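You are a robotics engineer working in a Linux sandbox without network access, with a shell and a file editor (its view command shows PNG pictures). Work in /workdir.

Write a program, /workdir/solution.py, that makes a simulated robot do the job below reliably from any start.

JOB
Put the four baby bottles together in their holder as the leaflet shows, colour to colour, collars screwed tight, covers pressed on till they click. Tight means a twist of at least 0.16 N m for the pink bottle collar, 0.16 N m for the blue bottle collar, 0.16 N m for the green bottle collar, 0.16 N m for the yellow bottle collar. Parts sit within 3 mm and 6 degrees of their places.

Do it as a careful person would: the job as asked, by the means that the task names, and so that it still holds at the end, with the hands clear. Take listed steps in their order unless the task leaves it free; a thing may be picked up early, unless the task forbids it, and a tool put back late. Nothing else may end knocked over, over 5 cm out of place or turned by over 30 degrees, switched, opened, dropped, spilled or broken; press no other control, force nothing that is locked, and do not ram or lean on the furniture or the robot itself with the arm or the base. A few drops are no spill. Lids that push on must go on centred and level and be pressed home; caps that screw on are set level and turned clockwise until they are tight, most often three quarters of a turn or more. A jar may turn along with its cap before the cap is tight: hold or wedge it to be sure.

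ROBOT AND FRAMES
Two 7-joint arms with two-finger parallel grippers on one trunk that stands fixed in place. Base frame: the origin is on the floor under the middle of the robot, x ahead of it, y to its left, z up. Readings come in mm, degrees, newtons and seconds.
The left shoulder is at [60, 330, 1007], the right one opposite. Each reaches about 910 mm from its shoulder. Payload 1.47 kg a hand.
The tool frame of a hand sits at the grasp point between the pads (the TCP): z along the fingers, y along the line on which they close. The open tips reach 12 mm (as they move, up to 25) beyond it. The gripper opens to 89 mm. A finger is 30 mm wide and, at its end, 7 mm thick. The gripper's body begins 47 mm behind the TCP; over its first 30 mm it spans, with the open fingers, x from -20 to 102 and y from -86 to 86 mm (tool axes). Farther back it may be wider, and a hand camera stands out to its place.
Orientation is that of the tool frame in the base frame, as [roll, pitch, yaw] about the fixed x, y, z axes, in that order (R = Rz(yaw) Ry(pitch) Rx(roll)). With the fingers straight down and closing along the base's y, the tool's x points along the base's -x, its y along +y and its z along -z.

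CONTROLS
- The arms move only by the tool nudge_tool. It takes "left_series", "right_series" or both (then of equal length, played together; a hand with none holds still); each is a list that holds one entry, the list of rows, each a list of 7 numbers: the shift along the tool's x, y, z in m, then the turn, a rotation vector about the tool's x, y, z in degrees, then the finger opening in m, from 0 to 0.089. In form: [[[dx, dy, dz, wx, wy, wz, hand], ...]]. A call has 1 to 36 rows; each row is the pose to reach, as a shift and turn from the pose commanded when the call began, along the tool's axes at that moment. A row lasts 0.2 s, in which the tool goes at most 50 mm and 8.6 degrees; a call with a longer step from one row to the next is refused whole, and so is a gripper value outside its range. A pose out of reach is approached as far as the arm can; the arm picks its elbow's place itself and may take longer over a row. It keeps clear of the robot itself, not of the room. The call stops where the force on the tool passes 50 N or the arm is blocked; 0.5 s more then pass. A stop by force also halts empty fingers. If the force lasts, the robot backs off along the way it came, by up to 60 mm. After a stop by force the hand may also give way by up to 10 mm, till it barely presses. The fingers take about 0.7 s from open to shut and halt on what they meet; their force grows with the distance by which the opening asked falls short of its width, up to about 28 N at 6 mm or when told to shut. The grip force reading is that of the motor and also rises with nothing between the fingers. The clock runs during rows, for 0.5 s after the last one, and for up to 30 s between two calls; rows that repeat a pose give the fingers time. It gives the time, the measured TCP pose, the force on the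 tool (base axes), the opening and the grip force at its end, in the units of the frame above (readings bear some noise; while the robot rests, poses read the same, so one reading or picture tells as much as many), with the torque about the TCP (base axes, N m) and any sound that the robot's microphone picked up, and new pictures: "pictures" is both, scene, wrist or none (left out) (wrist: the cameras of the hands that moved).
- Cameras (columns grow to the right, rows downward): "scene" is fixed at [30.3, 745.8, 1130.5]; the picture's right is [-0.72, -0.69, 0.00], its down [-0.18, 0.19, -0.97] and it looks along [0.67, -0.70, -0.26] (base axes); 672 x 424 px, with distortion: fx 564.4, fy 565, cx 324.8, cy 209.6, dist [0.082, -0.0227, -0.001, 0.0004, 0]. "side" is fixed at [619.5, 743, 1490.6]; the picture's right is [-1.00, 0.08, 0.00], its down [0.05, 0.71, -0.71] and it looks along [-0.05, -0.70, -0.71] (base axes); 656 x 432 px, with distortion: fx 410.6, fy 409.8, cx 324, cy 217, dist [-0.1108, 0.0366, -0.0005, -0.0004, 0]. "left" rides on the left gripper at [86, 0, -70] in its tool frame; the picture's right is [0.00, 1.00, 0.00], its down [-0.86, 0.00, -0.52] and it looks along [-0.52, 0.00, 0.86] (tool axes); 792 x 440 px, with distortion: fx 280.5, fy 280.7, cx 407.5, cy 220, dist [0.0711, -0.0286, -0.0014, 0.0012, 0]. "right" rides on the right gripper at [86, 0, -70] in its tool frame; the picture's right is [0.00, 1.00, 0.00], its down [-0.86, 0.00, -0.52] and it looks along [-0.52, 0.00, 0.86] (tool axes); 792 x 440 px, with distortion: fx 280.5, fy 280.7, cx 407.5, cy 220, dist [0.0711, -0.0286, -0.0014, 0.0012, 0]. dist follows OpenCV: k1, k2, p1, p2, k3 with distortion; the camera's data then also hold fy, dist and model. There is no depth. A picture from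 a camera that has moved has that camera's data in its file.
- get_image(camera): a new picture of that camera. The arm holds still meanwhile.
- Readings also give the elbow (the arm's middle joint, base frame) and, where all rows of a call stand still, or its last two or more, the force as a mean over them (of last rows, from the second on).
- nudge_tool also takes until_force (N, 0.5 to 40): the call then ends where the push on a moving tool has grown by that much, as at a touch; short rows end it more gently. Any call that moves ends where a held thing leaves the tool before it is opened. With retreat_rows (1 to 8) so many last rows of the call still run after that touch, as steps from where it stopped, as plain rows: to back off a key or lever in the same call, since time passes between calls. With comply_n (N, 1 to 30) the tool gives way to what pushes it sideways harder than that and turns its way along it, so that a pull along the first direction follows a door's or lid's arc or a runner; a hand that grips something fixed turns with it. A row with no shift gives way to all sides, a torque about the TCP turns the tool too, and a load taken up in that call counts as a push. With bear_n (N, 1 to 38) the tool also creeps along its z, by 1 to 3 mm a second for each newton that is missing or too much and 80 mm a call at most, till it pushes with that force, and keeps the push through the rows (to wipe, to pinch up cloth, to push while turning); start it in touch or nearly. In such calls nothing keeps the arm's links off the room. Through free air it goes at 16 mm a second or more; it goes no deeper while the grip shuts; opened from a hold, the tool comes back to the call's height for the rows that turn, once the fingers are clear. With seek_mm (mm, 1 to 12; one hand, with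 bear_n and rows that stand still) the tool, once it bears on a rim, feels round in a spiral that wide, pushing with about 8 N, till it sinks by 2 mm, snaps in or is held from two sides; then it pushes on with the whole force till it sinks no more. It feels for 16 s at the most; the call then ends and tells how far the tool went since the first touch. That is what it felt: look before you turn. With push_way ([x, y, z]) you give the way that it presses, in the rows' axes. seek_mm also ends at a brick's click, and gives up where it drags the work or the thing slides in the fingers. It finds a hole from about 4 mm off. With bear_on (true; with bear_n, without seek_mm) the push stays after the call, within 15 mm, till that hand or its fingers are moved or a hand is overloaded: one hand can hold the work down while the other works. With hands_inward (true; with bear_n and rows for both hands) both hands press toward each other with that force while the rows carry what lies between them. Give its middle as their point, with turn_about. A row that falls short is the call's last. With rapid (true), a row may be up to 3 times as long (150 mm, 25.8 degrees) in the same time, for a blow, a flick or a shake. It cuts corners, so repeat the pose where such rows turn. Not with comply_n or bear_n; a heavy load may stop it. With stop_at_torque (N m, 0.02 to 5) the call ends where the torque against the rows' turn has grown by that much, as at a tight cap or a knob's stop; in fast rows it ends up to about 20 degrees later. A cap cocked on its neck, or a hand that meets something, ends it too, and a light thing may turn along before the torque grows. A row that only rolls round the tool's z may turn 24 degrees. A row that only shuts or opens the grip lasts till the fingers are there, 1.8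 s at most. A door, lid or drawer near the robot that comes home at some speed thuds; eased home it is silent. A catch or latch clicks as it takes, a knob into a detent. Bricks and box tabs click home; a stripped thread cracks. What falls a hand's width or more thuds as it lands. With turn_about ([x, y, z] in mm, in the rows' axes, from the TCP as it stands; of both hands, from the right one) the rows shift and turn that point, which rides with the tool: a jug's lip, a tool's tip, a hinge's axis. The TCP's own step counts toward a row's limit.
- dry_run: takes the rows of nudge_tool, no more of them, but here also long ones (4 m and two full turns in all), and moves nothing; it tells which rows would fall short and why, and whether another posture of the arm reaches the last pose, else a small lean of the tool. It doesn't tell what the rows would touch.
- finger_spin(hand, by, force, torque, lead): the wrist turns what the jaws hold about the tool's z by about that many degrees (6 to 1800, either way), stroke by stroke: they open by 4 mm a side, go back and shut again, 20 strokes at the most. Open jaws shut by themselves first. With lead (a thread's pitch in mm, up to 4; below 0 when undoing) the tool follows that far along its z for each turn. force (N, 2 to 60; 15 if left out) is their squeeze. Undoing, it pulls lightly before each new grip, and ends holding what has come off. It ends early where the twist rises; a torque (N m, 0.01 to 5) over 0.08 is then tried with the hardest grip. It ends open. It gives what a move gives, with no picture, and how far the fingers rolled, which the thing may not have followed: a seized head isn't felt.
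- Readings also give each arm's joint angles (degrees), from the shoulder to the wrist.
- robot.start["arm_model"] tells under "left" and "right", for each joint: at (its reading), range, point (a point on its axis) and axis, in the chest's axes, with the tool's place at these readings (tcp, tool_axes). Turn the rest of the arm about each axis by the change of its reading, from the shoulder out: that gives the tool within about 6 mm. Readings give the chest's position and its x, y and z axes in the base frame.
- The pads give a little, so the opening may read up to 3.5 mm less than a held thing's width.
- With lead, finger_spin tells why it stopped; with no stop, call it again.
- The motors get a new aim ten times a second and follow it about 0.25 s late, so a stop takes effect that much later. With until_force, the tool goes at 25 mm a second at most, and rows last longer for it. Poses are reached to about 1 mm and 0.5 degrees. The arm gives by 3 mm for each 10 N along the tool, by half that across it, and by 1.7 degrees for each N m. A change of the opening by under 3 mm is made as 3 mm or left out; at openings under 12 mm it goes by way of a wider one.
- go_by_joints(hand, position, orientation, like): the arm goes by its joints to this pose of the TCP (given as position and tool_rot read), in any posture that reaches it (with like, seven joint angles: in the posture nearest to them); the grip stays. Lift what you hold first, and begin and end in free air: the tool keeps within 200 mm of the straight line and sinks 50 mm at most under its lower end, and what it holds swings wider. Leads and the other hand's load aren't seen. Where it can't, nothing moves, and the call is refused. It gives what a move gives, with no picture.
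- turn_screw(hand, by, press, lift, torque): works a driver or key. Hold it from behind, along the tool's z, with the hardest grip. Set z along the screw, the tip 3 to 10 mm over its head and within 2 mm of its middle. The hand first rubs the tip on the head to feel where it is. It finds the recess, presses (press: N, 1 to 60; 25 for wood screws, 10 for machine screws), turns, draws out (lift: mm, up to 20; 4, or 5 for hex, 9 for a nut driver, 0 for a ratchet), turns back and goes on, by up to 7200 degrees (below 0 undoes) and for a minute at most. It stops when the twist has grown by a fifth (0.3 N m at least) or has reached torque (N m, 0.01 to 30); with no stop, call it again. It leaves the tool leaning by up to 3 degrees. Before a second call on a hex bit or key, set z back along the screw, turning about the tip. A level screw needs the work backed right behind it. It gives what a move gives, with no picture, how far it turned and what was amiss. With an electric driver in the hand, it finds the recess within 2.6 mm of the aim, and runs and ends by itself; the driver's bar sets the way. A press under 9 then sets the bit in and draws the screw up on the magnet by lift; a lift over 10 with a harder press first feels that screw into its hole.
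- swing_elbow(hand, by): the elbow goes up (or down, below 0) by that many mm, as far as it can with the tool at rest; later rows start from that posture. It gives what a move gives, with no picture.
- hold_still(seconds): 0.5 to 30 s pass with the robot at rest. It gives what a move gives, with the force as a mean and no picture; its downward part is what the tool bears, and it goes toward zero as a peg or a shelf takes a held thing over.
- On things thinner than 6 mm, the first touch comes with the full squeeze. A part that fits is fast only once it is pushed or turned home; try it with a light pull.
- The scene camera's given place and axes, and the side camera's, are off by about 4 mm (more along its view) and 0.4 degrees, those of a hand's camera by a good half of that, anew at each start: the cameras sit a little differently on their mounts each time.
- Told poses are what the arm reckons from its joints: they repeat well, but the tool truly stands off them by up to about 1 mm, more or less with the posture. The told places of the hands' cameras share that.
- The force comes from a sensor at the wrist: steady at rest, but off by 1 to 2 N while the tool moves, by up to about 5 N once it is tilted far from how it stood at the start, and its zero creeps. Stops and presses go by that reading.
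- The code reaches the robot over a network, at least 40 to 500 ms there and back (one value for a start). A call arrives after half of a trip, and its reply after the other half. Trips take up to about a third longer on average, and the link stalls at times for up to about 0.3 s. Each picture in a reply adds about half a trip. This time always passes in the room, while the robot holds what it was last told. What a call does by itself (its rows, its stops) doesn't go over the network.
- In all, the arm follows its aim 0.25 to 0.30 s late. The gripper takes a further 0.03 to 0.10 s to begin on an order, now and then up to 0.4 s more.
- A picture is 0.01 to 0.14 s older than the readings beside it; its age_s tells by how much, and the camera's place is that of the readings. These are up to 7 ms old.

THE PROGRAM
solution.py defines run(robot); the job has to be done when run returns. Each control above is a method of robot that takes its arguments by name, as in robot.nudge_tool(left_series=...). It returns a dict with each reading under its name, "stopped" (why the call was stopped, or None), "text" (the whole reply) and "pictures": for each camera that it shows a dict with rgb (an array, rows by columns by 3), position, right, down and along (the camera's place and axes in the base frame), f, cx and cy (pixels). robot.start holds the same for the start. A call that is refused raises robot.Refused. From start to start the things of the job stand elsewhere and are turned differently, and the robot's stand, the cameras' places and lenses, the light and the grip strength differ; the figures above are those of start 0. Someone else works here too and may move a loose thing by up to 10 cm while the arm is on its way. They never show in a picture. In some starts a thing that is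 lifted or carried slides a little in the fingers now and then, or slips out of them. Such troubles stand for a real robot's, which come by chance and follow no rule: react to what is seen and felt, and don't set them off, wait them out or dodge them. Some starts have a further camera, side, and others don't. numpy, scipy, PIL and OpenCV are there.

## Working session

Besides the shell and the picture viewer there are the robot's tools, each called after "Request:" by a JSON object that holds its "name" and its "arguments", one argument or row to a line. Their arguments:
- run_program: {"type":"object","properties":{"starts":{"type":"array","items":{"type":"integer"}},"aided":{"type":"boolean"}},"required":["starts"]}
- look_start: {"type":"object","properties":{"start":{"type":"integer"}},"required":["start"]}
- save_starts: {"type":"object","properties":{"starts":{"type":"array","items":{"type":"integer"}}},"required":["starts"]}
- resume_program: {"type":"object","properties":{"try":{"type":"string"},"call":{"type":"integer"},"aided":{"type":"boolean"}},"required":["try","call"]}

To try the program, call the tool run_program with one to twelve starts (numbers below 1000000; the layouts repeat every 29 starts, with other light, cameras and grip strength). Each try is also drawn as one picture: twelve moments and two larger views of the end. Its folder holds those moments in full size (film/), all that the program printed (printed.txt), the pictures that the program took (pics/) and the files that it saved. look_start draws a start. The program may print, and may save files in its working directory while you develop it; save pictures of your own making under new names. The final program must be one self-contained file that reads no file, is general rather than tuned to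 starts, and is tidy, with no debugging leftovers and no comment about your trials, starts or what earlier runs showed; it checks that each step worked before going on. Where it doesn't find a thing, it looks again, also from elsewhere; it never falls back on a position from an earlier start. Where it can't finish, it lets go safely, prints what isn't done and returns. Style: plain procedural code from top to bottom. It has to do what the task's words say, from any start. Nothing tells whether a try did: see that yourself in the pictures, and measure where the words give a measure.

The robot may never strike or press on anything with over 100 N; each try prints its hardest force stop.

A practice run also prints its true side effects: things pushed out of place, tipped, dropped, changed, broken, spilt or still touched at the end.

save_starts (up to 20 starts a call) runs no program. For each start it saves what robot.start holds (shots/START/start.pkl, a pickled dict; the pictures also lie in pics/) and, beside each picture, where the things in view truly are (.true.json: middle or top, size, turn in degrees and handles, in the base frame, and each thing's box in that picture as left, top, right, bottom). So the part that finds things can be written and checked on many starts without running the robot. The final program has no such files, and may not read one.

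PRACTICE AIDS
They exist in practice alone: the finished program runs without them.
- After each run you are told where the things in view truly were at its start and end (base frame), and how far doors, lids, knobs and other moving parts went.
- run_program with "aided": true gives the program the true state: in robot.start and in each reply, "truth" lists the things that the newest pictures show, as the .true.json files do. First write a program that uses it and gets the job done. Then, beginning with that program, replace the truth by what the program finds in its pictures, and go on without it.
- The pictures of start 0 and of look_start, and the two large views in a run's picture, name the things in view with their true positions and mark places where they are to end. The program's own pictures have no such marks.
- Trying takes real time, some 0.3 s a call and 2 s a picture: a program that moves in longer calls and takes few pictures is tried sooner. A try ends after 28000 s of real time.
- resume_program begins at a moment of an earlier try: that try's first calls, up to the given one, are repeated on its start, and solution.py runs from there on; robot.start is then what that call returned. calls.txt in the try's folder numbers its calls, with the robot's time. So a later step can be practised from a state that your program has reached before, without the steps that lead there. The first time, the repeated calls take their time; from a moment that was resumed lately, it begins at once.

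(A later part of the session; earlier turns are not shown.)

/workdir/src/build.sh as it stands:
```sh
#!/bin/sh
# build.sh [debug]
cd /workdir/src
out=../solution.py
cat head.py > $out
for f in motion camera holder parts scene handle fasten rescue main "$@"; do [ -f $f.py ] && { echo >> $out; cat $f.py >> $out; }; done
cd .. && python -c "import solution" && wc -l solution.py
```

```bash
cd /workdir && cat src/parts.py src/scene.py
```

```text
# ---------------------------------------------------------------- seeing the parts

def new_part(kind, foot, colour=None, axis=UP, lowest=-1.):
    """A part's pose; nothing of it under the height lowest is expected to show."""
    return dict(kind=kind, foot=np.array(foot, float), colour=colour, axis=axis, lowest=lowest, squash=np.eye(3))


def middle_of(part):
    return part['foot'] + part['axis'] * (max(part['lowest'], 0) + PART[part['kind']]['tall']) / 2


def frame_of(axis):
    """A rotation whose z is the given axis."""
    across = np.cross(axis, [1, 0, 0] if abs(axis[0]) < .9 else [0, 1, 0])
    across /= np.linalg.norm(across)
    return np.column_stack([across, np.cross(axis, across), axis])


def unhidden(profile, points, eye):
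    """Which points of a part's skin its own body leaves in view of the eye; all in the part's frame."""
    rays = (eye - points) / np.linalg.norm(eye - points, axis=1, keepdims=True)
    probes = points[:, None] + rays[:, None] * np.geomspace(1.5, 90, 18)[:, None]
    heights = np.maximum.accumulate(profile[:, 1]) + np.arange(len(profile)) * 1e-6
    radii = np.interp(probes[..., 2], heights, profile[:, 0], 0, 0)
    inside = (np.hypot(probes[..., 0], probes[..., 1]) < radii - .4) & (probes[..., 2] > .2) & (probes[..., 2] < heights[-1] - .2)
    return ~inside.any(1)


def appearance(view, part):
    """How a part shows in a view: outline points with their edge directions and lengths, and points that bear its colour."""
    shape, frame = SHAPE[part['kind']], part['squash'] @ frame_of(part['axis'])
    profile, eye = np.array(shape['profile'], float), np.linalg.solve(frame, view['eye'] - part['foot'])
    distance, toward = np.hypot(*eye[:2]) + 1e-6, np.arctan2(eye[1], eye[0])
    slants = np.diff(profile[:, :2], axis=0)
    angles = toward + np.arange(28) * np.pi / 14
    rings = np.column_stack([np.cos(angles), np.sin(angles), 0 * angles])
    facing = slants[:, 1:] * (rings @ eye - profile[:-1, :1]) - slants[:, :1] * (eye[2] - profile[:-1, 1:2])
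    facing /= np.linalg.norm(slants, axis=1)[:, None] * np.linalg.norm(eye)
    points, tangents, skin = [], [], [np.zeros((0, 3))]
    for i, (radius, height, line) in enumerate(profile[:-1]):
        if i:
            shown = rings[np.maximum(facing[i - 1], facing[i]) > 0 if line else facing[i - 1] * facing[i] < 0]
            points.append(shown * radius + height * UP)
            tangents.append(np.cross(UP, shown) * radius * np.pi / 14)
        count = int(np.linalg.norm(slants[i]) / 4) + 1
        for r, z in profile[i, :2] + slants[i] * (np.arange(count)[:, None] + .5) / count:
            if shape['painted'][0] < z < shape['painted'][1] and (r > 13 or slants[i, 1]):
                skin.append(rings[facing[i] > .25] * r + z * UP)
            cosine = (r + slants[i, 0] * (eye[2] - z) / slants[i, 1]) / distance if slants[i, 1] else 2
            if abs(cosine) < 1:
                sides = toward + np.array([1, -1]) * np.arccos(cosine)
                outward = np.column_stack([np.cos(sides), np.sin(sides), [0, 0]])
                points.append(outward * r + z * UP)
                tangents.append((outward * slants[i, 0] + slants[i, 1] * UP) / count)
    points, tangents, skin = np.concatenate(points), np.concatenate(tangents), np.concatenate(skin)
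    shown = unhidden(profile, points, eye) & (points[:, 2] >= part['lowest'])
    points, tangents = points[shown] @ frame.T + part['foot'], tangents[shown] @ frame.T
    skin = skin[unhidden(profile, skin, eye) & (skin[:, 2] >= part['lowest'])] @ frame.T + part['foot']
    steps = project(view, points + tangents / 2) - project(view, points - tangents / 2)
    doubled = 2 * np.arctan2(steps[:, 0], -steps[:, 1])
    return points, np.column_stack([np.cos(doubled), np.sin(doubled)]), np.linalg.norm(steps, axis=1), skin


def grid(reach, step, ways=np.eye(3)[:2]):
    """Shifts within a square or cube, along the given directions."""
    ticks = np.arange(-round(reach / step), round(reach / step) + 1) * step
    return np.array(list(product(ticks, repeat=len(ways)))) @ ways


def match(views, part, shifts):
    """For each shift of a part: how well the edges in the views follow its outline; near 1 where it is, near 0 elsewhere."""
    fit, seen = np.zeros(len(shifts)), .25 * len(views) ** .5
    for view in views:
        if np.all(np.abs(project(view, middle_of(part)) - view['middle']) < view['middle'] + 30):
            points, directions, lengths, _ = appearance(view, part)
            moved = points + shifts[:, None]
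            pixels = project(view, moved)
            weights = in_sight(view, moved, pixels) * lengths / (lengths.sum() + 1e-6)
            fit, seen = fit + ((sample(view['edges'], pixels) * directions).sum(2) * weights).sum(1), seen + weights.sum(1)
    return fit / seen


def home_in(views, part, reach, ways=np.eye(3)[:2]):
    """The part, shifted by up to reach mm to where its outline fits best, with that fit."""
    pixel = min(np.linalg.norm(view['eye'] - middle_of(part)) / view['focal'][0] for view in views)
    for step in (1.6 * pixel, .4 * pixel):
        shifts = grid(reach, step, ways)
        fits = match(views, part, shifts)
        part, reach = dict(part, foot=part['foot'] + shifts[fits.argmax()], fit=fits.max()), 1.3 * step
    return part


def tint_of(views, part):
    """The middle colour of a part's skin, measured from white; zero if it isn't in sight."""
    values = [np.zeros(3)] * 2
    for view in views:
        skin = appearance(view, part)[3]
        pixels = project(view, skin)
        values += list(sample(view['log'], pixels)[in_sight(view, skin, pixels)] - S['white'][view['hand']])
    return np.median(np.array(values) @ TINT_AXES.T, axis=0)


def for_kind(view, kind):
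    """The view as it suits a kind of part: for a teat, without the edges that touch neither its colour nor deep shade."""
    if kind != 'teat':
        return view
    tint = (view['log'] - S['white'][view['hand']]) @ TINT_AXES.T
    near = (tint[..., :2] @ turn_z(TEAT_HUE)[:2, 0] > .2) | (tint[..., 2] < -1.5)
    return dict(view, edges=view['edges'] * cv2.dilate(near.astype(np.uint8), np.ones((5, 5), np.uint8))[..., None])


def find_held(view, part):
    """The part between the pads, where it may have slid by up to 10 mm."""
    sight = middle_of(part) - view['eye']
    sight /= np.linalg.norm(sight)
    closing = view['tool'][1][:, 1]
    ways = np.array([np.cross(closing, sight), 2.5 * sight, closing / 2])
    views, shift = [for_kind(view, part['kind'])], np.zeros(3)
    for reach, step, count in ((10, .5, 2), (2, .4, 3), (.4, .1, 3)):
        shifts = shift + grid(reach, step, ways[:count])
        shifts = shifts[np.linalg.norm(shifts, axis=1) < 10]
        fits = match(views, part, shifts)
        shift = shifts[np.argmax(fits - .015 * np.linalg.norm(shifts, axis=1))]
    return dict(part, foot=part['foot'] + shift, fit=fits.max())

# ---------------------------------------------------------------- what is on the table

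def table_height():
    return S['holder'][2] - HOLDER_HEIGHT


def on_holder(points, margin=0):
    local = (np.asarray(points)[..., :2] - S['holder'][:2]) @ turn_z(S['holder'][3])[:2, :2]
    return np.all(np.abs(local - HOLDER_MIDDLE) < HOLDER_HALF + margin, axis=-1)


def name_colour(views, part):
    """Give a part the colour that it shows; False if no part of its kind looks like that."""
    red, yellow, _ = tint_of(views, part)
    hue, strength = np.degrees(np.arctan2(yellow, red)), np.hypot(red, yellow)
    if part['kind'] == 'vent':
        return strength < .2
    if part['kind'] == 'teat':
        return abs(hue - TEAT_HUE) < 12 and .25 < strength < .55
    misses = {colour: abs((hue - HUE[colour] + 180) % 360 - 180) for colour in COLOURS}
    part['colour'] = min(misses, key=misses.get)
    return part['kind'] == 'bottle' or (misses[part['colour']] < 30 and strength > .08)


def fit_peaks(views, part, low, high):
    """Where between two corners a part of this kind and attitude may be, likeliest first."""
    middle = np.r_[(low + high) / 2, middle_of(part)[2]]
    step = 2.4 * min(np.linalg.norm(view['eye'] - middle) / view['focal'][0] for view in views)
    shifts = grid(10 * step, step)
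    xs, ys = (np.arange(a + 10 * step, b + 10 * step, 21 * step) for a, b in zip(low, high))
    fits = np.block([[match(views, dict(part, foot=np.array([x, y, part['foot'][2]])), shifts).reshape(21, 21) for y in ys] for x in xs])
    peaks = np.argwhere((fits == maximum_filter(fits, int(24 / step))) & (fits > .5 * PART[part['kind']]['least_fit']))
    peaks = peaks[np.argsort(-fits[tuple(peaks.T)])]
    return [dict(part, foot=np.r_[low + peak * step, part['foot'][2]]) for peak in peaks]


def merit(part):
    return part['fit'] / PART[part['kind']]['least_fit']


def find_standing(views, low, high, kinds=ORDER):
    """The parts that stand between two corners, off the holder."""
    found = []
    for kind in kinds:
        model = new_part(kind, [0, 0, table_height() + PART[kind]['stand']], lowest=PART[kind]['hidden'])
        peaks = [part for part in fit_peaks(views, model, low, high) if not on_holder(part['foot'], 8)]
        found += [part for part in (home_in(views, part, 4) for part in peaks[:12]) if merit(part) > 1 and name_colour(views, part)]
    kept = []
    for part in sorted(found, key=merit, reverse=True):
        if all(np.linalg.norm(part['foot'][:2] - other['foot'][:2]) > 30 for other in kept):
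            kept.append(part)
    return kept


def map_table(views, low, high):
    """The table's outline, and upright cylinders (x, y, radius, top) wherever something other than the holder covers it."""
    cells = np.stack(np.meshgrid(*(np.arange(a, b, 8.) for a, b in zip(low, high)), [table_height()], indexing='ij'), -1)[:, :, 0]

    def tints(points):
        for view in views:
            pixels = project(view, points)
            yield (sample(view['log'], pixels) - S['white'][view['hand']]) @ TINT_AXES.T, in_sight(view, points, pixels)

    near = on_holder(cells, 130) & ~on_holder(cells, 10)
    bare = np.median(np.concatenate([tint[seen & near] for tint, seen in tints(cells)]), axis=0)
    tops = np.full(cells.shape[:2], CLUTTER_HEIGHT)
    for height in (45, 30, 15, 0):
        for tint, seen in tints(cells + height * UP):
            tops[seen & (np.linalg.norm((tint - bare) * [1, 1, .06], axis=-1) < .085)] = height
    pieces, _ = label(binary_opening(tops == 0, np.ones((2, 2))))
    table = pieces == np.bincount(pieces[near & (pieces > 0)]).argmax()
    outline = ConvexHull(cells[table][:, :2]).equations
    covered = (tops > 0) & (inside_table(cells, outline) > 6) & ~on_holder(cells, 6)
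    return outline, np.column_stack([cells[covered][:, :2], np.full(covered.sum(), 6), table_height() + tops[covered]])


def inside_table(points, outline):
    """How far points lie inside the table's outline."""
    return -(np.asarray(points)[..., :2] @ outline[:, :2].T + outline[:, 2]).max(-1)


def posts_of(part):
    """Upright cylinders (x, y, radius, top) that enclose a part."""
    lean = np.hypot(*part['axis'][:2])
    return [(*(part['foot'] + height * part['axis'])[:2], radius, (part['foot'] + height * part['axis'])[2] + radius * lean)
            for radius, height in SHAPE[part['kind']]['rings']]


def in_plain_view(view, part, others):
    """Whether a view would show a part whole, with neither the fingers nor other parts in front of it."""
    points = appearance(view, part)[0][::4]
    rays = points[:, None] + (view['eye'] - points)[:, None] * np.linspace(.05, .7, 14)[:, None]
    posts = [post for other in others if other is not part for post in posts_of(other)]
    hidden = (clearances(rays.reshape(-1, 3), posts) < 0).reshape(len(points), -1).any(1)
    return np.mean(in_sight(view, points, project(view, points)) & ~hidden) > .85


def known_parts():
    return S['loose'] + [part for stack in S['stacks'].values() for part in stack]


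def obstacles(without=None, near=None):
    """Everything on the table as upright cylinders, or those within 230 mm of a place."""
    posts = [(*holder_frame(S['holder'], (x, y))[:2], 20, S['holder'][2]) for x in (-35, -7, 22) for y in np.linspace(-143, 143, 13)]
    posts += [post for part in known_parts() if part is not without for post in posts_of(part)]
    posts = np.vstack([posts, S['clutter']])
    return posts if near is None else posts[np.linalg.norm(posts[:, :2] - near[:2], axis=1) < 230]


def seen_again(views, part, reach):
    """The part where the views show it, within reach mm of where it was; None if it isn't there. One view can't tell its height."""
    found = home_in([for_kind(view, part['kind']) for view in views], part, reach, np.eye(3)[:min(len(views) + 1, 3)])
    if merit(found) > 1 and (part['kind'] != 'teat' or name_colour(views, found)):
        return found
    return None


def seat_for(kind, colour):
    """Where a part's foot belongs: over the middle of its well, or over the bottle as it stands there."""
    stack = S['stacks'][colour]
    middle = holder_frame(S['holder'], (0, WELL_PLACES[S['wells'].index(colour)]))
    if stack:
        middle = stack[ORDER.index('collar') if len(stack) > 3 else 0]['foot']
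    return np.r_[middle[:2], table_height() + PART[kind]['seat']]


def seated_part(kind, colour):
    return new_part(kind, seat_for(kind, colour), None if kind in PLAIN else colour, lowest=PART[kind]['sunk'])


def read_stack(views, colour):
    """Bring the note of a bottle's parts in line with the topmost one that the views show."""
    stack = S['stacks'][colour]
    for level in range(min(len(stack) + 1, len(ORDER)), 0, -1):
        found = seen_again(views, seated_part(ORDER[level - 1], colour), 6)
        if found:
            stack[:] = (stack + [found])[:level]
            return
    stack.clear()


def survey():
    """Look over the whole table with both hands and note anew where everything is."""
    middle, views = S['holder'][:3] - HOLDER_HEIGHT * UP, []
    for hand in sorted(HANDS, key=lambda hand: hand != S['busy']):
        side = np.sign(S['shoulder'][hand][1])
        for ahead, aside, turn in ((10, 90, 0), (-10, 290, 0), (-130, 290, 15), (-130, 60, -15)):
            views.append(look_at(hand, middle + [ahead, side * aside, 0], 290, side * turn))
    low, high = middle[:2] - [320, 500], middle[:2] + [190, 500]
    S['outline'], clutter = map_table(views, low, high)
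    for colour in COLOURS:
        read_stack(views, colour)
    S['loose'] = []
    wanted = missing_parts()
    for part in find_standing(views, low, high, {kind for kind, _ in wanted}):
        if (part['kind'], part['colour']) in wanted and inside_table(part['foot'], S['outline']) > 0:
            wanted.remove((part['kind'], part['colour']))
            S['loose'].append(part)
    for part in S['loose']:
        if part['kind'] != 'vent':
            clutter = clutter[np.linalg.norm(clutter[:, :2] - part['foot'][:2], axis=1) > PART[part['kind']]['radius'] + 10]
    S['clutter'], S['fresh'] = clutter, True


def missing_parts():
    """Kind and colour of each part that isn't put on yet."""
    return [(kind, None if kind in PLAIN else colour) for colour, stack in S['stacks'].items() for kind in ORDER[len(stack):]]
```

```bash
cd /workdir && cat src/handle.py src/fasten.py src/main.py src/debug.py
```

```text
# ---------------------------------------------------------------- taking and leaving parts

def room_at(pose, opening, posts):
    """How freely the open hand stands at a pose: 0 with room to spare, less when it is tight, -inf where it would touch."""
    spaces = clearances(gripper_points(opening) @ pose[1].T + pose[0], posts)
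    return -np.sum(np.maximum(1 - spaces / 10, 0) ** 2) if spaces.min() > .5 else -np.inf


def best_yaw(hand, foot, lean, grip, posts):
    """The worth and the yaw of the best grasp at foot that the arm can also lift over everything."""
    options = [(-np.inf, 0)]
    for turn in (0, 15, -15, 30, -30, 45, -45, 60, -60, 75, -75, 90, -90):
        pose = grasp_pose(foot, bearing(hand, foot) + turn, lean, grip)
        top = raised(pose, max(S['tallest'] + 10 - foot[2], 0))
        if max(options)[0] < -abs(turn) / 40 and min(spare_reach(hand, *pose), spare_reach(hand, *top)) > RESERVE:
            options.append((room_at(pose, grip['open'], posts) - abs(turn) / 40, bearing(hand, foot) + turn))
    return max(options)


def plan_move(part, goal):
    """The best hand, lean and yaws to take a standing part and leave it with its foot at goal; None if there is no way."""
    S['tallest'] = obstacles()[:, 3].max()
    ends = [(foot, obstacles(part, foot)) for foot in (part['foot'], goal)]
    plans = []
    for hand, lean in product(HANDS, range(14, 43, 2)):
        (first, take_yaw), (last, leave_yaw) = (best_yaw(hand, foot, lean, GRIP[part['kind']], posts) for foot, posts in ends)
        worth = first + last - lean / 10 - .3 * (hand != S['busy']) - np.linalg.norm(goal - part['foot']) / 400
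        plans.append(dict(worth=worth, part=part, goal=goal, hand=hand, lean=lean, take_yaw=take_yaw, leave_yaw=leave_yaw))
    best = max(plans, key=lambda plan: plan['worth'])
    return best if best['worth'] > -np.inf else None


def neighbours_in_place(view, part):
    """Whether the loose parts round a part are still where they were, as far as the view shows them."""
    return all(seen_again([view], other, 6) for other in S['loose']
               if other is not part and np.linalg.norm((other['foot'] - part['foot'])[:2]) < 190 and in_plain_view(view, other, known_parts()))


def forget(part):
    for parts in (S['loose'], *S['stacks'].values()):
        parts[:] = [other for other in parts if other is not part]


def holding(hand, grip):
    return grip['gaps'][0] < reading(hand, 'finger_gap') < grip['gaps'][1]


def in_tool_frame(hand, part):
    """A part that the pads have centred between them, in the tool's frame."""
    position, rotation = measured(hand)
    axis = part['axis'] @ rotation * [1, 0, 1]
    return dict(part, foot=(part['foot'] - position) @ rotation * [1, 0, 1], axis=axis / np.linalg.norm(axis))


def in_base_frame(hand, load):
    """The part in the hand, squashed as the grip squashes it."""
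    position, rotation = measured(hand)
    dent = 1 - reading(hand, 'finger_gap') / PART[load['kind']]['soft'] if PART[load['kind']]['soft'] else 0
    return dict(load, foot=position + rotation @ load['foot'], axis=rotation @ load['axis'],
                squash=np.eye(3) - dent * np.outer(rotation[:, 1], rotation[:, 1]))


def take(hand, part, pose_for, grip):
    """Grip a part after two looks at it, pose_for giving the grasp pose. Returns it in the tool's frame, or None."""
    pose = pose_for(part)
    view = look(hand, way_over(hand, pose)[:2], opening=89)
    found = seen_again([view], part, 12)
    if not found or not (S['fresh'] or neighbours_in_place(view, part)):
        return None
    S['fresh'], pose = False, pose_for(found)
    over = max(post[3] for post in posts_of(found)) + 14 - (gripper_points(grip['width']) @ pose[1].T + pose[0])[:, 2].min()
    stay(hand, opening=grip['open'])
    view = look(hand, [raised(pose, over)])
    if in_plain_view(view, part, known_parts()):
        found = seen_again([view], found, 10)
    if not found:
        return None
    pose = pose_for(found)
    if np.linalg.norm((pose[0] - S['aim'][hand][0])[:2]) > 1.5:
        move(hand, [raised(pose, over)])
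    if move(hand, [pose], step=8, until_force=6) or measured(hand)[0][2] < pose[0][2] + 3:
        stay(hand, opening=0)
        if holding(hand, grip):
            forget(part)
            return in_tool_frame(hand, found)
        stay(hand, opening=grip['open'])
    move(hand, [raised(pose, over)])
    return None


def rise_needed(pose, load, posts):
    """How much higher than at a pose the hand has to be, to keep itself and its load 8 mm from everything."""
    circle = np.array([[0, 0, 0]] + [turn_z(angle)[:, 0] for angle in range(0, 360, 30)])
    hull = np.concatenate([circle * radius + height * UP for radius, height in SHAPE[load['kind']]['rings']])
    points = np.vstack([gripper_points(GRIP[load['kind']]['width']), hull @ frame_of(load['axis']).T + load['foot']]) @ pose[1].T + pose[0]
    aside, above = post_distances(points, posts)
    return max(0, 8 - min(above[aside < 8].min(initial=8), points[:, 2].min() - table_height()))


def carry_way(hand, load, goal):
    """Poses from the hand to over a goal pose, on a straight line that is arched over what stands in the way."""
    poses, posts = [S['aim'][hand]] + poses_between(S['aim'][hand], goal, 14), obstacles()
    heights = maximum_filter(np.array([pose[0][2] + rise_needed(pose, load, posts) for pose in poses]), 3)
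    heights = np.minimum(np.maximum.accumulate(heights), np.maximum.accumulate(heights[::-1])[::-1])
    for i in range(len(heights) - 2, -1, -1):
        heights[i] = max(heights[i], heights[i + 1] - 14)
    return [raised(pose, height - pose[0][2]) for pose, height in zip(poses, heights)]


def pose_with(load, foot, rotation):
    """The tool pose that puts the load's foot at a place."""
    return foot - rotation @ load['foot'], rotation


def hover_over(load, foot, rotation):
    pose = pose_with(load, foot, rotation)
    return raised(pose, rise_needed(pose, load, obstacles()))


def bring_near(hand, load, foot, rotation, grip):
    """Carry the load to just short of a place and see how it now sits in the fingers. Returns it and the view, or None if it is lost."""
    hover = hover_over(load, foot, rotation)
    short = hover[0] - 40 * outward(hand, foot), rotation
    for _ in range(2):
        view = look(hand, carry_way(hand, load, short), step=25)
        if not holding(hand, grip):
            return None, view
        if np.linalg.norm((measured(hand)[0] - short[0])[:2]) < 15:
            break
        move(hand, way_over(hand, short)[:2], step=25)
    found = find_held(view, in_base_frame(hand, load))
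    return (in_tool_frame(hand, found) if merit(found) > .8 else load), view


def lower(hand, load, foot, rotation):
    """Let the load down over a place till it touches. Returns by how much it then stands too high; -inf with no touch."""
    pose = pose_with(load, foot, rotation)
    move(hand, carry_way(hand, load, hover_over(load, foot, rotation)), step=25)
    if np.linalg.norm((measured(hand)[0] - pose[0])[:2]) > 5 or move(hand, [raised(pose, -7)], step=4, until_force=3):
        return -np.inf
    return measured(hand)[0][2] - pose[0][2]


def seat_load(hand, load, foot, rotation):
    """Let the load into its seat, feeling for it if it stops on a rim; False if it doesn't get there."""
    high = lower(hand, load, foot, rotation)
    slack = PART[load['kind']]['slack']
    if high > .7 * slack and load['kind'] != 'teat' and holding(hand, GRIP[load['kind']]):
        stay(hand, 3, bear_n=7, seek_mm=5)
        high = measured(hand)[0][2] - pose_with(load, foot, rotation)[0][2]
    return -6 < high < slack and holding(hand, GRIP[load['kind']])


def let_go(hand, grip, part):
    """Open the fingers, rise, and look for the part that they held; None if it isn't about there."""
    stay(hand, opening=grip['open'])
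    view = look(hand, [raised(S['aim'][hand], PART[part['kind']]['tall'] - grip['height'] + 44)])
    return seen_again([view], part, 12)


def free_spots(radius):
    """Places on the table with that much room round them, the roomiest and most central first."""
    spots = S['holder'][:3] - [140, 0, HOLDER_HEIGHT] + grid(400, 20)
    spots = spots[(inside_table(spots, S['outline']) > radius + 10) & (spots[:, 0] < S['holder'][0] + 40)]
    room = post_distances(spots, obstacles())[0].min(1)
    order = np.argsort(np.abs(spots[:, 1]) / 12 - np.minimum(room, radius + 30))
    return spots[order][room[order] > radius]


def put_aside(hand, load):
    """Stand the load on a free place of the table, with the hand leaning as it does."""
    grip, lean = GRIP[load['kind']], yaw_and_lean(S['aim'][hand][1])[1]
    for spot in free_spots(PART[load['kind']]['radius'] + 8)[:60]:
        worth, yaw = best_yaw(hand, spot, lean, grip, obstacles(near=spot))
        if worth > -np.inf:
            lower(hand, load, spot, attitude(yaw, lean))
            break
    stay(hand, opening=grip['open'])
    move(hand, [raised(S['aim'][hand], 70)])

# ---------------------------------------------------------------- screwing and pressing

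def bear(hand, foot, yaws, grip, push):
    """Push down with the grip on the upright line through foot while turning through yaws; False if the arm was stopped.

    The arm bows outward under a push, so it aims inward by a part of that."""
    height, lean = S['aim'][hand][0][2], yaw_and_lean(S['aim'][hand][1])[1]
    centre = foot - BOW * push * outward(hand, foot)
    poses = [grasp_pose(centre, yaw, lean, grip) for yaw in yaws]
    return send(hand, [(np.r_[position[:2], height], rotation, S['opening'][hand]) for position, rotation in poses], bear_n=push)


def ease(hand, foot, grip):
    """Take the push off and bring the bottle upright again."""
    for _ in range(2):
        if bear(hand, foot, [yaw_and_lean(S['aim'][hand][1])[0]] * 7, grip, 1):
            break


def twist(hand, foot, rest):
    """The twist that holds the hand back from turning clockwise about the upright line through foot."""
    return (reading(hand, 'ft_torque') - rest + np.cross(measured(hand)[0] - foot, force(hand)) / 1000)[2]


def land_on_ledge(hand, foot, yaw, lean):
    """Swing to a yaw and set the fingertips on a collar's ledge. Returns whether they got there, and how high its foot seems to be."""
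    grip = GRIP['ledge']
    swing = np.linspace(yaw_and_lean(S['aim'][hand][1])[0], yaw, 13)
    move(hand, [grasp_pose(foot + 3.5 * UP, turn, lean, grip) for turn in swing], opening=grip['open'])
    stay(hand, opening=grip['width'])
    S['zero'][hand] = reading(hand, 'ft_force').clip(-4, 4)
    if not holding(hand, grip):
        stay(hand, opening=grip['open'])
        return False, foot[2] + 3
    pose = grasp_pose(foot, yaw, lean, grip)
    touched = not move(hand, [raised(pose, -6)], step=.8, until_force=3)
    return touched, foot[2] + measured(hand)[0][2] - pose[0][2]


def stroke(hand, foot, yaws, push):
    """Grip the collar over its ledge and turn it through the yaws, wedging its bottle. Returns the twists felt at those reached."""
    grip, rest, twists, centre = GRIP['ledge'], reading(hand, 'ft_torque'), [], foot
    stay(hand, opening=grip['width'] - 7)
    if holding(hand, grip):
        if bear(hand, foot, [yaws[0]] * 8, grip, push):
            for start, end in zip(yaws, yaws[1:]):
                centre = centre + outward(hand, foot) * np.clip((WEDGE_OUT + force(hand) @ outward(hand, foot)) / 7, -.8, .8)
                if not (holding(hand, grip) and bear(hand, centre, np.linspace(start, end, 5)[1:], grip, push)):
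                    break
                twists.append(twist(hand, foot, rest))
        ease(hand, foot, grip)
    stay(hand, opening=grip['open'])
    return np.array(twists)


def screw_tight(collar):
    """Turn a collar down till its twist tells that it is tight; False if it doesn't get there."""
    foot, span, grip = collar['foot'].copy(), 44, GRIP['ledge']

    def reaches(hand, lean):
        poses = [grasp_pose(foot, bearing(hand, foot) + turn, lean, grip) for turn in (-span, 0, span)]
        return min(spare_reach(hand, *pose) for pose in poses) > RESERVE

    lean, _, hand = min(((lean, hand != S['busy'], hand) for hand, lean in product(HANDS, range(20, 41, 2)) if reaches(hand, lean)),
                        default=(40, 0, S['busy']))
    use(hand)
    yaws = bearing(hand, foot) + np.linspace(span, -span, 5)
    move(hand, way_over(hand, raised(grasp_pose(foot, yaws[0], lean, grip), 30)), opening=grip['open'])
    tight_height, push, free, felt = table_height() + TIGHT_SEAT, WEDGE_DOWN, [], 0
    for _ in range(20):
        landed, height = land_on_ledge(hand, foot, yaws[0], lean)
        foot[2] = np.clip(height, tight_height - 2, tight_height + 12)
        twists = stroke(hand, foot, yaws, push) if landed else np.zeros(0)
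        if len(twists) == len(yaws) - 1 and len(free) < 5:
            free.append(twists)
        idle = np.median(free, axis=0).clip(-.08, .06) if free else np.zeros(len(yaws))
        felt += np.sum(twists - idle[:len(twists)] > TIGHT_TWIST)
        if felt >= 3:
            break
    collar['foot'] = np.r_[foot[:2], np.clip(foot[2], tight_height, None)]
    seen = let_go(hand, grip, collar)
    collar['foot'] = seen['foot'] if seen else collar['foot']
    return felt > 0 and foot[2] < tight_height + 2.5


def press(hand, foot, grip, pushes):
    """Push a cover home, harder each time till it clicks; False if it doesn't."""
    S['heard'] = ''
    for push in pushes:
        if not clicked():
            bear(hand, foot, [yaw_and_lean(S['aim'][hand][1])[0]] * 10, grip, push)
    ease(hand, foot, grip)
    return clicked()


def press_top(cover):
    """Push a cover home with the fingertips on its top."""
    top = cover['foot'] + PART['cover']['tall'] * UP
    hand = min(HANDS, key=lambda hand: np.linalg.norm(top - S['shoulder'][hand]))
    use(hand)
    pose = touch_pose(hand, top)
    move(hand, way_over(hand, raised(pose, 12)), opening=GRIP['tips']['open'])
    S['zero'][hand] = reading(hand, 'ft_force').clip(-4, 4)
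    home = not move(hand, [raised(pose, -7)], step=2, until_force=3) and press(hand, top, GRIP['tips'], (28, 34, 38))
    move(hand, [raised(pose, 30)])
    return home


def clicked():
    return 'snap' in S['heard'] or 'click' in S['heard']

# ---------------------------------------------------------------- the job

def best_plan(parts, goal):
    plans = [plan for plan in (plan_move(part, goal) for part in parts) if plan]
    return max(plans, key=lambda plan: plan['worth'], default=None)


def plan_step(kind, colour):
    """A move that puts the next part on a bottle; a vent may come from a bottle that the other arm can serve anew."""
    parts = [part for part in S['loose'] if part['kind'] == kind and part['colour'] in (None, colour)]
    plan = best_plan(parts, seat_for(kind, colour))
    if plan is None and kind == 'vent':
        lent = [stack[-1] for other, stack in S['stacks'].items() if len(stack) == 2]
        plan = best_plan(lent, seat_for(kind, colour)) if parts else None
    return plan


def seat_on(hand, load, colour, rotation):
    """Carry the load to a bottle and let it into its seat. Returns the seat, or None once the load is lost or put aside."""
    kind, stack = load['kind'], S['stacks'][colour]
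    for _ in range(3):
        seat = seat_for(kind, colour)
        load, view = bring_near(hand, load, seat, rotation, GRIP[kind])
        if load is None:
            return None
        if len(stack) > 1:
            below = seen_again([view], stack[-1], 5)
            if below is None:
                break
            seat[:2] += (below['foot'] - seat)[:2] / 2
        if seat_load(hand, load, seat, rotation):
            return seat
    put_aside(hand, load)
    return None


def put_on(plan, colour):
    """Carry out a move onto a bottle and check it. False if the table may now be otherwise than noted."""
    hand, kind, stack = plan['hand'], plan['part']['kind'], S['stacks'][colour]
    grip = GRIP[kind]
    use(hand)
    S['heard'] = ''
    load = take(hand, plan['part'], lambda found: grasp_pose(found['foot'], plan['take_yaw'], plan['lean'], grip), grip)
    seat = load and seat_on(hand, load, colour, attitude(plan['leave_yaw'], plan['lean']))
    if seat is None:
        return False
    part = seated_part(kind, colour)
    if kind == 'cover' and (clicked() or press(hand, seat, grip, (20, 27))):
        part['fast'] = True
    found = let_go(hand, grip, dict(part, foot=seat))
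    miss = np.linalg.norm(found['foot'] - seat) if found else np.inf
    if kind == 'teat' and 1.7 + S['tries'][kind, colour] / 2 < miss < 12:
        S['loose'].append(found)
        return True
    stack.append(found if miss < 6 else part)
    return miss < 6


def fasten(stack):
    """Screw down or press home a bottle's top part, unless that is done."""
    top = stack[-1]
    if top['kind'] == 'collar' and 'fast' not in top:
        top['fast'] = screw_tight(top)
    if top['kind'] == 'cover' and 'fast' not in top:
        top['fast'] = press_top(top)


def open_steps():
    """The next step of each unfinished bottle, in the leaflet's order; of one kind, the bottle farthest from those parts first."""
    def distance(kind, colour):
        return sum(np.linalg.norm(part['foot'] - seat_for(kind, colour)) for part in S['loose'] if part['kind'] == kind)

    steps = [(ORDER[len(stack)], colour) for colour, stack in S['stacks'].items() if len(stack) < len(ORDER)]
    return sorted((step for step in steps if S['tries'].get(step, 0) < 5), key=lambda step: (ORDER.index(step[0]), -distance(*step)))


def assemble():
    survey()
    while open_steps():
        steps = [step for step in open_steps() if step[0] == open_steps()[0][0]]
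        step, plan = next(((step, plan) for step in steps for plan in [plan_step(*step)] if plan), (steps[0], None))
        S['tries'][step] = S['tries'].get(step, 0) + (1 if plan else 2)
        if not (plan and put_on(plan, step[1])):
            survey()
        for stack in filter(None, S['stacks'].values()):
            fasten(stack)


def report():
    undone = [f'{colour} bottle: {", ".join(ORDER[len(stack):])} not put on' for colour, stack in S['stacks'].items() if len(stack) < len(ORDER)]
    undone += [f'{colour} {part["kind"]}: not known to be {"tight" if part["kind"] == "collar" else "clicked home"}'
               for colour, stack in S['stacks'].items() for part in stack[3:] if not part.get('fast')]
    print('Not done - ' + '; '.join(undone) if undone else 'All four bottles are put together.')


def run(robot):
    S.clear()
    S.update(robot=robot, reply=robot.start, heard='', busy=None, aim={}, white={}, shoulder={}, tries={}, loose=[],
             stacks={colour: [] for colour in COLOURS}, opening=dict.fromkeys(HANDS, 89), agreed=dict.fromkeys(HANDS, 1),
             bias=dict.fromkeys(HANDS, np.zeros(3)), zero=dict.fromkeys(HANDS, np.zeros(3)), mount=dict.fromkeys(HANDS, np.zeros(6)))
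    for hand in HANDS:
        S['shoulder'][hand] = np.add(robot.start['chest position'], robot.start['arm_model'][hand]['point'][0])
        home = S['shoulder'][hand] * [1, 1.2, 1] + [440, 0, 20]
        orientation = Rot.from_matrix(attitude(0, 12)).as_euler('xyz', degrees=True)
        S['reply'] = robot.go_by_joints(hand=hand, position=home.tolist(), orientation=orientation.tolist(), like=[0, 0, 0, 120, 0, 50, 0])
        S['aim'][hand], S['free_height'] = measured(hand), home[2] - 40
    if all(meet_holder(hand) for hand in HANDS):
        assemble()
    if S['busy']:
        park(S['busy'])
    report()

import pickle as _pickle, time as _time
_LOG = []
def _print(*a, **k):
    with open('trace.txt', 'a') as f: f.write(' '.join(str(x) for x in a) + '\n')
def _short(x):
    if isinstance(x, dict):
        if 'worth' in x: return 'plan %s %s %s w%.1f lean %d yaw %.0f %.0f' % (x['hand'], _short(x['part']), _short(x['goal']), x['worth'], x['lean'], x['take_yaw'], x['leave_yaw'])
        if 'kind' in x: return '%s/%s%s%s%s' % (x['kind'], (x['colour'] or '')[:2], _short(x['foot']), '' if x['axis'][2] > .999 else 'ax' + _short(x['axis'] * 10), ' f%.2f' % x['fit'] if 'fit' in x else '')
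        return '{}'
    if isinstance(x, np.ndarray): return '(' + ' '.join(('%.2f' if np.abs(x).max() < .6 else '%.1f') % v for v in x.ravel()[:6]) + ')' if x.ndim else '%.1f' % x
    if isinstance(x, (list, tuple)): return '[' + ', '.join(_short(v) for v in x[:6]) + ']'
    if isinstance(x, float): return '%.2f' % x
    return str(x)
def _true(part):
    names = dict(bottle='baby bottle', vent='vent', teat='bottle teat', collar='collar', cover='cover')
    ts = [t for t in S.get('truth', []) if names[part['kind']] in t['name'] and (part['colour'] or '') in t['name']]
    if not ts: return ''
    mid = part['foot'] + part['axis'] * PART[part['kind']]['tall'] / 2
    t = min(ts, key=lambda t: np.linalg.norm(t['centre'] - mid))
    return ' T%s t%s' % (_short(mid - t['centre']), t['tilt'])
def _trace(name, args=(), hand=True):
    f = globals()[name]
    def g(*a, **k):
        r = f(*a, **k); h = S['busy'] or 'left'
        extra = ' gap %.1f F%s' % (reading(h, 'finger_gap'), _short(force(h))) if hand else ''
        out = r[0] if name == 'bring_near' else r
        if isinstance(out, dict) and 'kind' in out: extra += _true(in_base_frame(h, out) if name in ('take', 'bring_near') else out)
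        _print('%d %.0f' % (S.get('calls', 0), S['reply']['time_s']), name, *[_short(a[i]) for i in args], '->', _short(out) + extra, S['heard'][-30:] if name in ('press', 'seat_load', 'screw_tight') else '', flush=True)
        return r
    globals()[name] = g
for _n, _a, _h in (('feel_holder', (0,), 1), ('plan_step', (0, 1), 0), ('take', (), 1), ('bring_near', (), 1), ('lower', (), 1), ('seat_load', (), 1), ('let_go', (), 0), ('neighbours_in_place', (), 0),
                   ('stroke', (1,), 1), ('screw_tight', (), 0), ('press', (3,), 1), ('press_top', (), 1), ('put_aside', (), 0), ('put_on', (), 0)):
    _trace(_n, _a, _h)
_send, _make_view, _survey, _run, _seen_again = send, make_view, survey, run, seen_again
def send(hand, rows, **o):
    r = _send(hand, rows, **o); S['calls'] = S.get('calls', 2) + 1
    if S['reply'].get('truth'): S['truth'] = S['reply']['truth']
    st = S['reply']['stopped']
    if st and not ('until_force' in o and 'force on the tool changed' in st): _print('   STOP', S['calls'], st[:150], _short(measured(hand)[0]), _short(force(hand)), S['heard'][-40:])
    return r
def make_view(hand, picture, tool, gap):
    import sys
    pic = dict(picture); pic['png'] = cv2.imencode('.png', np.asarray(pic.pop('rgb'))[:, :, ::-1])[1]
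    v = _make_view(hand, picture, tool, gap); v['n'] = len(_LOG)
    _LOG.append(dict(tag=sys._getframe(2).f_code.co_name + '/' + sys._getframe(3).f_code.co_name, hand=hand, pic=pic, truth=S['reply'].get('truth'), pose=tool, gap=gap, time=S['reply']['time_s'], call=S.get('calls'),
                     state=_pickle.dumps({k: v for k, v in S.items() if k not in ('robot', 'reply', 'truth')})))
    return v
def seen_again(views, part, reach):
    r = _seen_again(views, part, reach)
    if r is None and len(views) == 1: _print('   UNSEEN pic', views[0]['n'], _short(part), '->', _short(home_in([for_kind(v, part['kind']) for v in views], part, reach)))
    return r
def survey():
    t = _time.process_time(); _survey()
    _print('%d %.0f' % (S['calls'], S['reply']['time_s']), 'SURVEY pic', len(_LOG), 'cpu %.0f' % (_time.process_time() - t), len(S['loose']), 'loose of', len(missing_parts()), {c: len(s) for c, s in S['stacks'].items()}, 'holder', _short(S['holder']), 'bias', _short(S['bias']['right']))
    _print('   ', *[_short(p) for p in sorted(S['loose'], key=lambda p: ORDER.index(p['kind']))])
def run(robot):
    try: _run(robot)
    finally: _pickle.dump(_LOG, open('log.pkl', 'wb'))

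_twist, _land = twist, land_on_ledge
def _angles(foot):
    ts = [t for t in S['reply'].get('truth') or [] if np.linalg.norm(np.array(t['centre'][:2]) - foot[:2]) < 12 and ('collar' in t['name'] or 'baby' in t['name'])]
    return ' '.join('%s%.0f/z%.0f/t%s' % ('C' if 'collar' in t['name'] else 'B', t['yaw'], t['centre'][2], t['tilt']) for t in ts)
def twist(hand, foot, rest):
    r = _twist(hand, foot, rest)
    if _angles(foot) and r > .1: _print('      tw %.2f gap %.1f F%s' % (r, reading(hand, 'finger_gap'), _short(force(hand))), _angles(foot))
    return r
def land_on_ledge(hand, foot, yaw, lean):
    r = _land(hand, foot, yaw, lean)
    if not r[0]: _print('   NO LEDGE', _short(foot), 'gap %.1f' % reading(hand, 'finger_gap'), _angles(foot))
    return r
```

```bash
cd /workdir && cat tmp/dv.py tmp/mkres.sh tmp/drops.py; ls runs | tail -22 | tr '\n' ' '; grep -h plan_step runs/02[56]*/trace.txt | grep -o ' w-[0-9.]*' | tr -d ' w' | sort -n | awk '{a[NR]=$1} END{for(i=1;i<=30;i++) printf "%s ", a[i]; print ""; print a[int(NR/4)], a[int(NR/2)], a[NR], NR}'; grep plan_step runs/02[56]*/trace.txt | awk '{for(i=1;i<=NF;i++) if($i ~ /^w-/ && substr($i,2)+0 < -7.5) print}' | cut -c6-190 | head -30
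```

```text
# dev helper for logs of the full program (debug build)
import sys,os,time,pickle; sys.path.insert(0,'/workdir/tmp')
for _f in ('head','motion','camera','holder','parts','scene','handle','fasten','rescue','main'):
    if os.path.exists(f'/workdir/src/{_f}.py'): exec(compile(open(f'/workdir/src/{_f}.py').read(),f'/workdir/src/{_f}.py','exec'))
np.set_printoptions(precision=2,suppress=True,linewidth=200)
def load(run): return pickle.load(open(f'/workdir/runs/{run}/log.pkl','rb'))
def state(e):
    S.clear(); S.update(pickle.loads(e['state']))
def V(e):
    c=dict(e['pic']); c['rgb']=cv2.imdecode(c['png'],1)[:,:,::-1].copy()
    v=make_view(e['hand'],c,e['pose'],e['gap']); v['rgb']=c['rgb']; return v
def crop(v,P,half,out=300):
    u=project(v,P); s=out/(2*half*v['focal'][0]/((P-v['eye'])@v['axes'][:,2]))
    M=np.array([[s,0,out/2-s*u[0]],[0,s,out/2-s*u[1]]])
    return cv2.warpAffine(v['rgb'],M,(out,out),flags=cv2.INTER_CUBIC),M
def overlay(v,parts,half=40,out=380,gain=1.4):
    im,M=crop(v,middle_of(parts[0]),half,out); im=cv2.convertScaleAbs(im,alpha=gain)
    for p,col in zip(parts,[(0,255,0),(255,255,0),(0,255,255)]*4):
        pts=appearance(v,p)[0]; px=project(v,pts); ok=in_sight(v,pts,px)
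        for q,o in zip(px,ok): cv2.circle(im,tuple(((M@[*q,1])*8).round().astype(int)),8,col if o else (255,0,0),-1,cv2.LINE_AA,3)
    return im
def sheet(ims,cols,name):
    h=max(i.shape[0] for i in ims); w=max(i.shape[1] for i in ims)
    out=np.zeros((h*((len(ims)-1)//cols+1),w*cols,3),np.uint8)
    for k,i in enumerate(ims): out[k//cols*h:k//cols*h+i.shape[0],k%cols*w:k%cols*w+i.shape[1]]=i
    cv2.imwrite(name,out[:,:,::-1])
#!/bin/sh
# mkres.sh RUN PICINDEX body.py : debug build whose run() restores the state of that picture and then runs body()
cd /workdir; src/build.sh debug >/dev/null
python - "$@" <<'P'
import sys,pickle,base64
run,i,body=sys.argv[1],int(sys.argv[2]),sys.argv[3]
e=pickle.load(open(f'/workdir/runs/{run}/log.pkl','rb'))[i]
open('/workdir/solution.py','a').write(open(body).read()+f'''
def run(robot):
    import base64
    S.clear(); S.update(_pickle.loads(base64.b64decode({base64.b64encode(e['state'])!r}))); S.update(robot=robot, reply=robot.start)
    try: body()
    finally: _pickle.dump(_LOG, open('log.pkl', 'wb'))
''')
print('resume',run,'call',e['call'],e['tag'])
P
python -c "import solution"

def assemble():
    survey()
    rng = np.random.default_rng(int(abs(S['holder'][0]) * 1e4) % 100000)
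    todo = [('bottle', c, rng.random() < .6) for c in ('yellow', 'green', 'blue', 'pink')] + [('vent', c, 1) for c in ('yellow', 'green', 'green')] + [('teat', c, 1) for c in ('yellow', 'blue', 'pink')]
    todo += [(k, c, 1) for k in ('collar', 'cover') for c in ('pink', 'blue', 'green')]
    for kind, colour, drop in todo:
        for _ in range(2):
            plan = plan_step(kind, colour)
            if not plan: break
            if not drop:
                if not put_on(plan, colour): survey()
                break
            hand, grip = plan['hand'], GRIP[kind]
            use(hand)
            load = take(hand, plan['part'], lambda found: grasp_pose(found['foot'], plan['take_yaw'], plan['lean'], grip), grip)
            if not load:
                survey(); continue
            hover = hover_over(load, plan['goal'], attitude(plan['leave_yaw'], plan['lean']))
            way = carry_way(hand, load, (hover[0] - 40 * outward(hand, plan['goal']), hover[1]))
            way = way[:int(len(way) * rng.uniform(.25, 1)) + 1]
            move(hand, way[:-2] or way[:1], step=25)
            at = in_base_frame(hand, load)['foot']
            send(hand, [(*way[-2], grip['open']), (*way[-1], grip['open'])] + [(*way[-1], grip['open'])] * 3)
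            look(hand, [raised(S['aim'][hand], 20)])
            _print('DROP', kind, colour, _short(at))
            break
        if (kind, colour) in (('bottle', 'pink'), ('teat', 'pink'), ('collar', 'green'), ('cover', 'green')): survey()
    S['reply'] = S['robot'].get_image(camera='scene')
023_start33 024_start33 025_start39 025_start40 025_start41 025_start42 026_start43 026_start44 026_start45 026_start46 026_start47 026_start48 026_start49 026_start50 026_start51 026_start52 026_start53 026_start54 027_start55 027_start56 027_start57 027_start58 -12.3 -12.3 -12.2 -12.1 -12.0 -7.1 -5.6 -5.6 -5.4 -5.4 -5.4 -5.4 -5.3 -5.3 -5.3 -5.3 -5.3 -5.3 -5.3 -5.3 -5.2 -5.1 -5.1 -4.9 -4.8 -4.8 -4.7 -4.5 -4.2 -4.0 
-3.0 -2.6 -1.8 257
026_start44/trace.txt:554 1180 plan_step cover pink -> plan left cover/pi(724.0 -97.1 740.6) f0.96 (751.1 222.2 852.6) w-12.0 lean 42 yaw 12 -9 
026_start44/trace.txt:568 1220 plan_step cover pink -> plan left cover/pi(723.9 -97.1 740.6) f0.92 (751.1 222.2 852.6) w-12.3 lean 42 yaw 12 -9 
026_start44/trace.txt:583 1270 plan_step cover pink -> plan left cover/pi(723.9 -97.2 740.6) f0.92 (751.1 222.2 852.6) w-12.2 lean 42 yaw 12 -9 
026_start44/trace.txt:598 1319 plan_step cover pink -> plan left cover/pi(723.5 -97.0 740.6) f0.90 (751.1 222.2 852.6) w-12.1 lean 42 yaw 12 -9 
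026_start44/trace.txt:613 1369 plan_step cover pink -> plan left cover/pi(724.0 -97.1 740.6) f0.92 (751.1 222.2 852.6) w-12.3 lean 42 yaw 12 -9 
```

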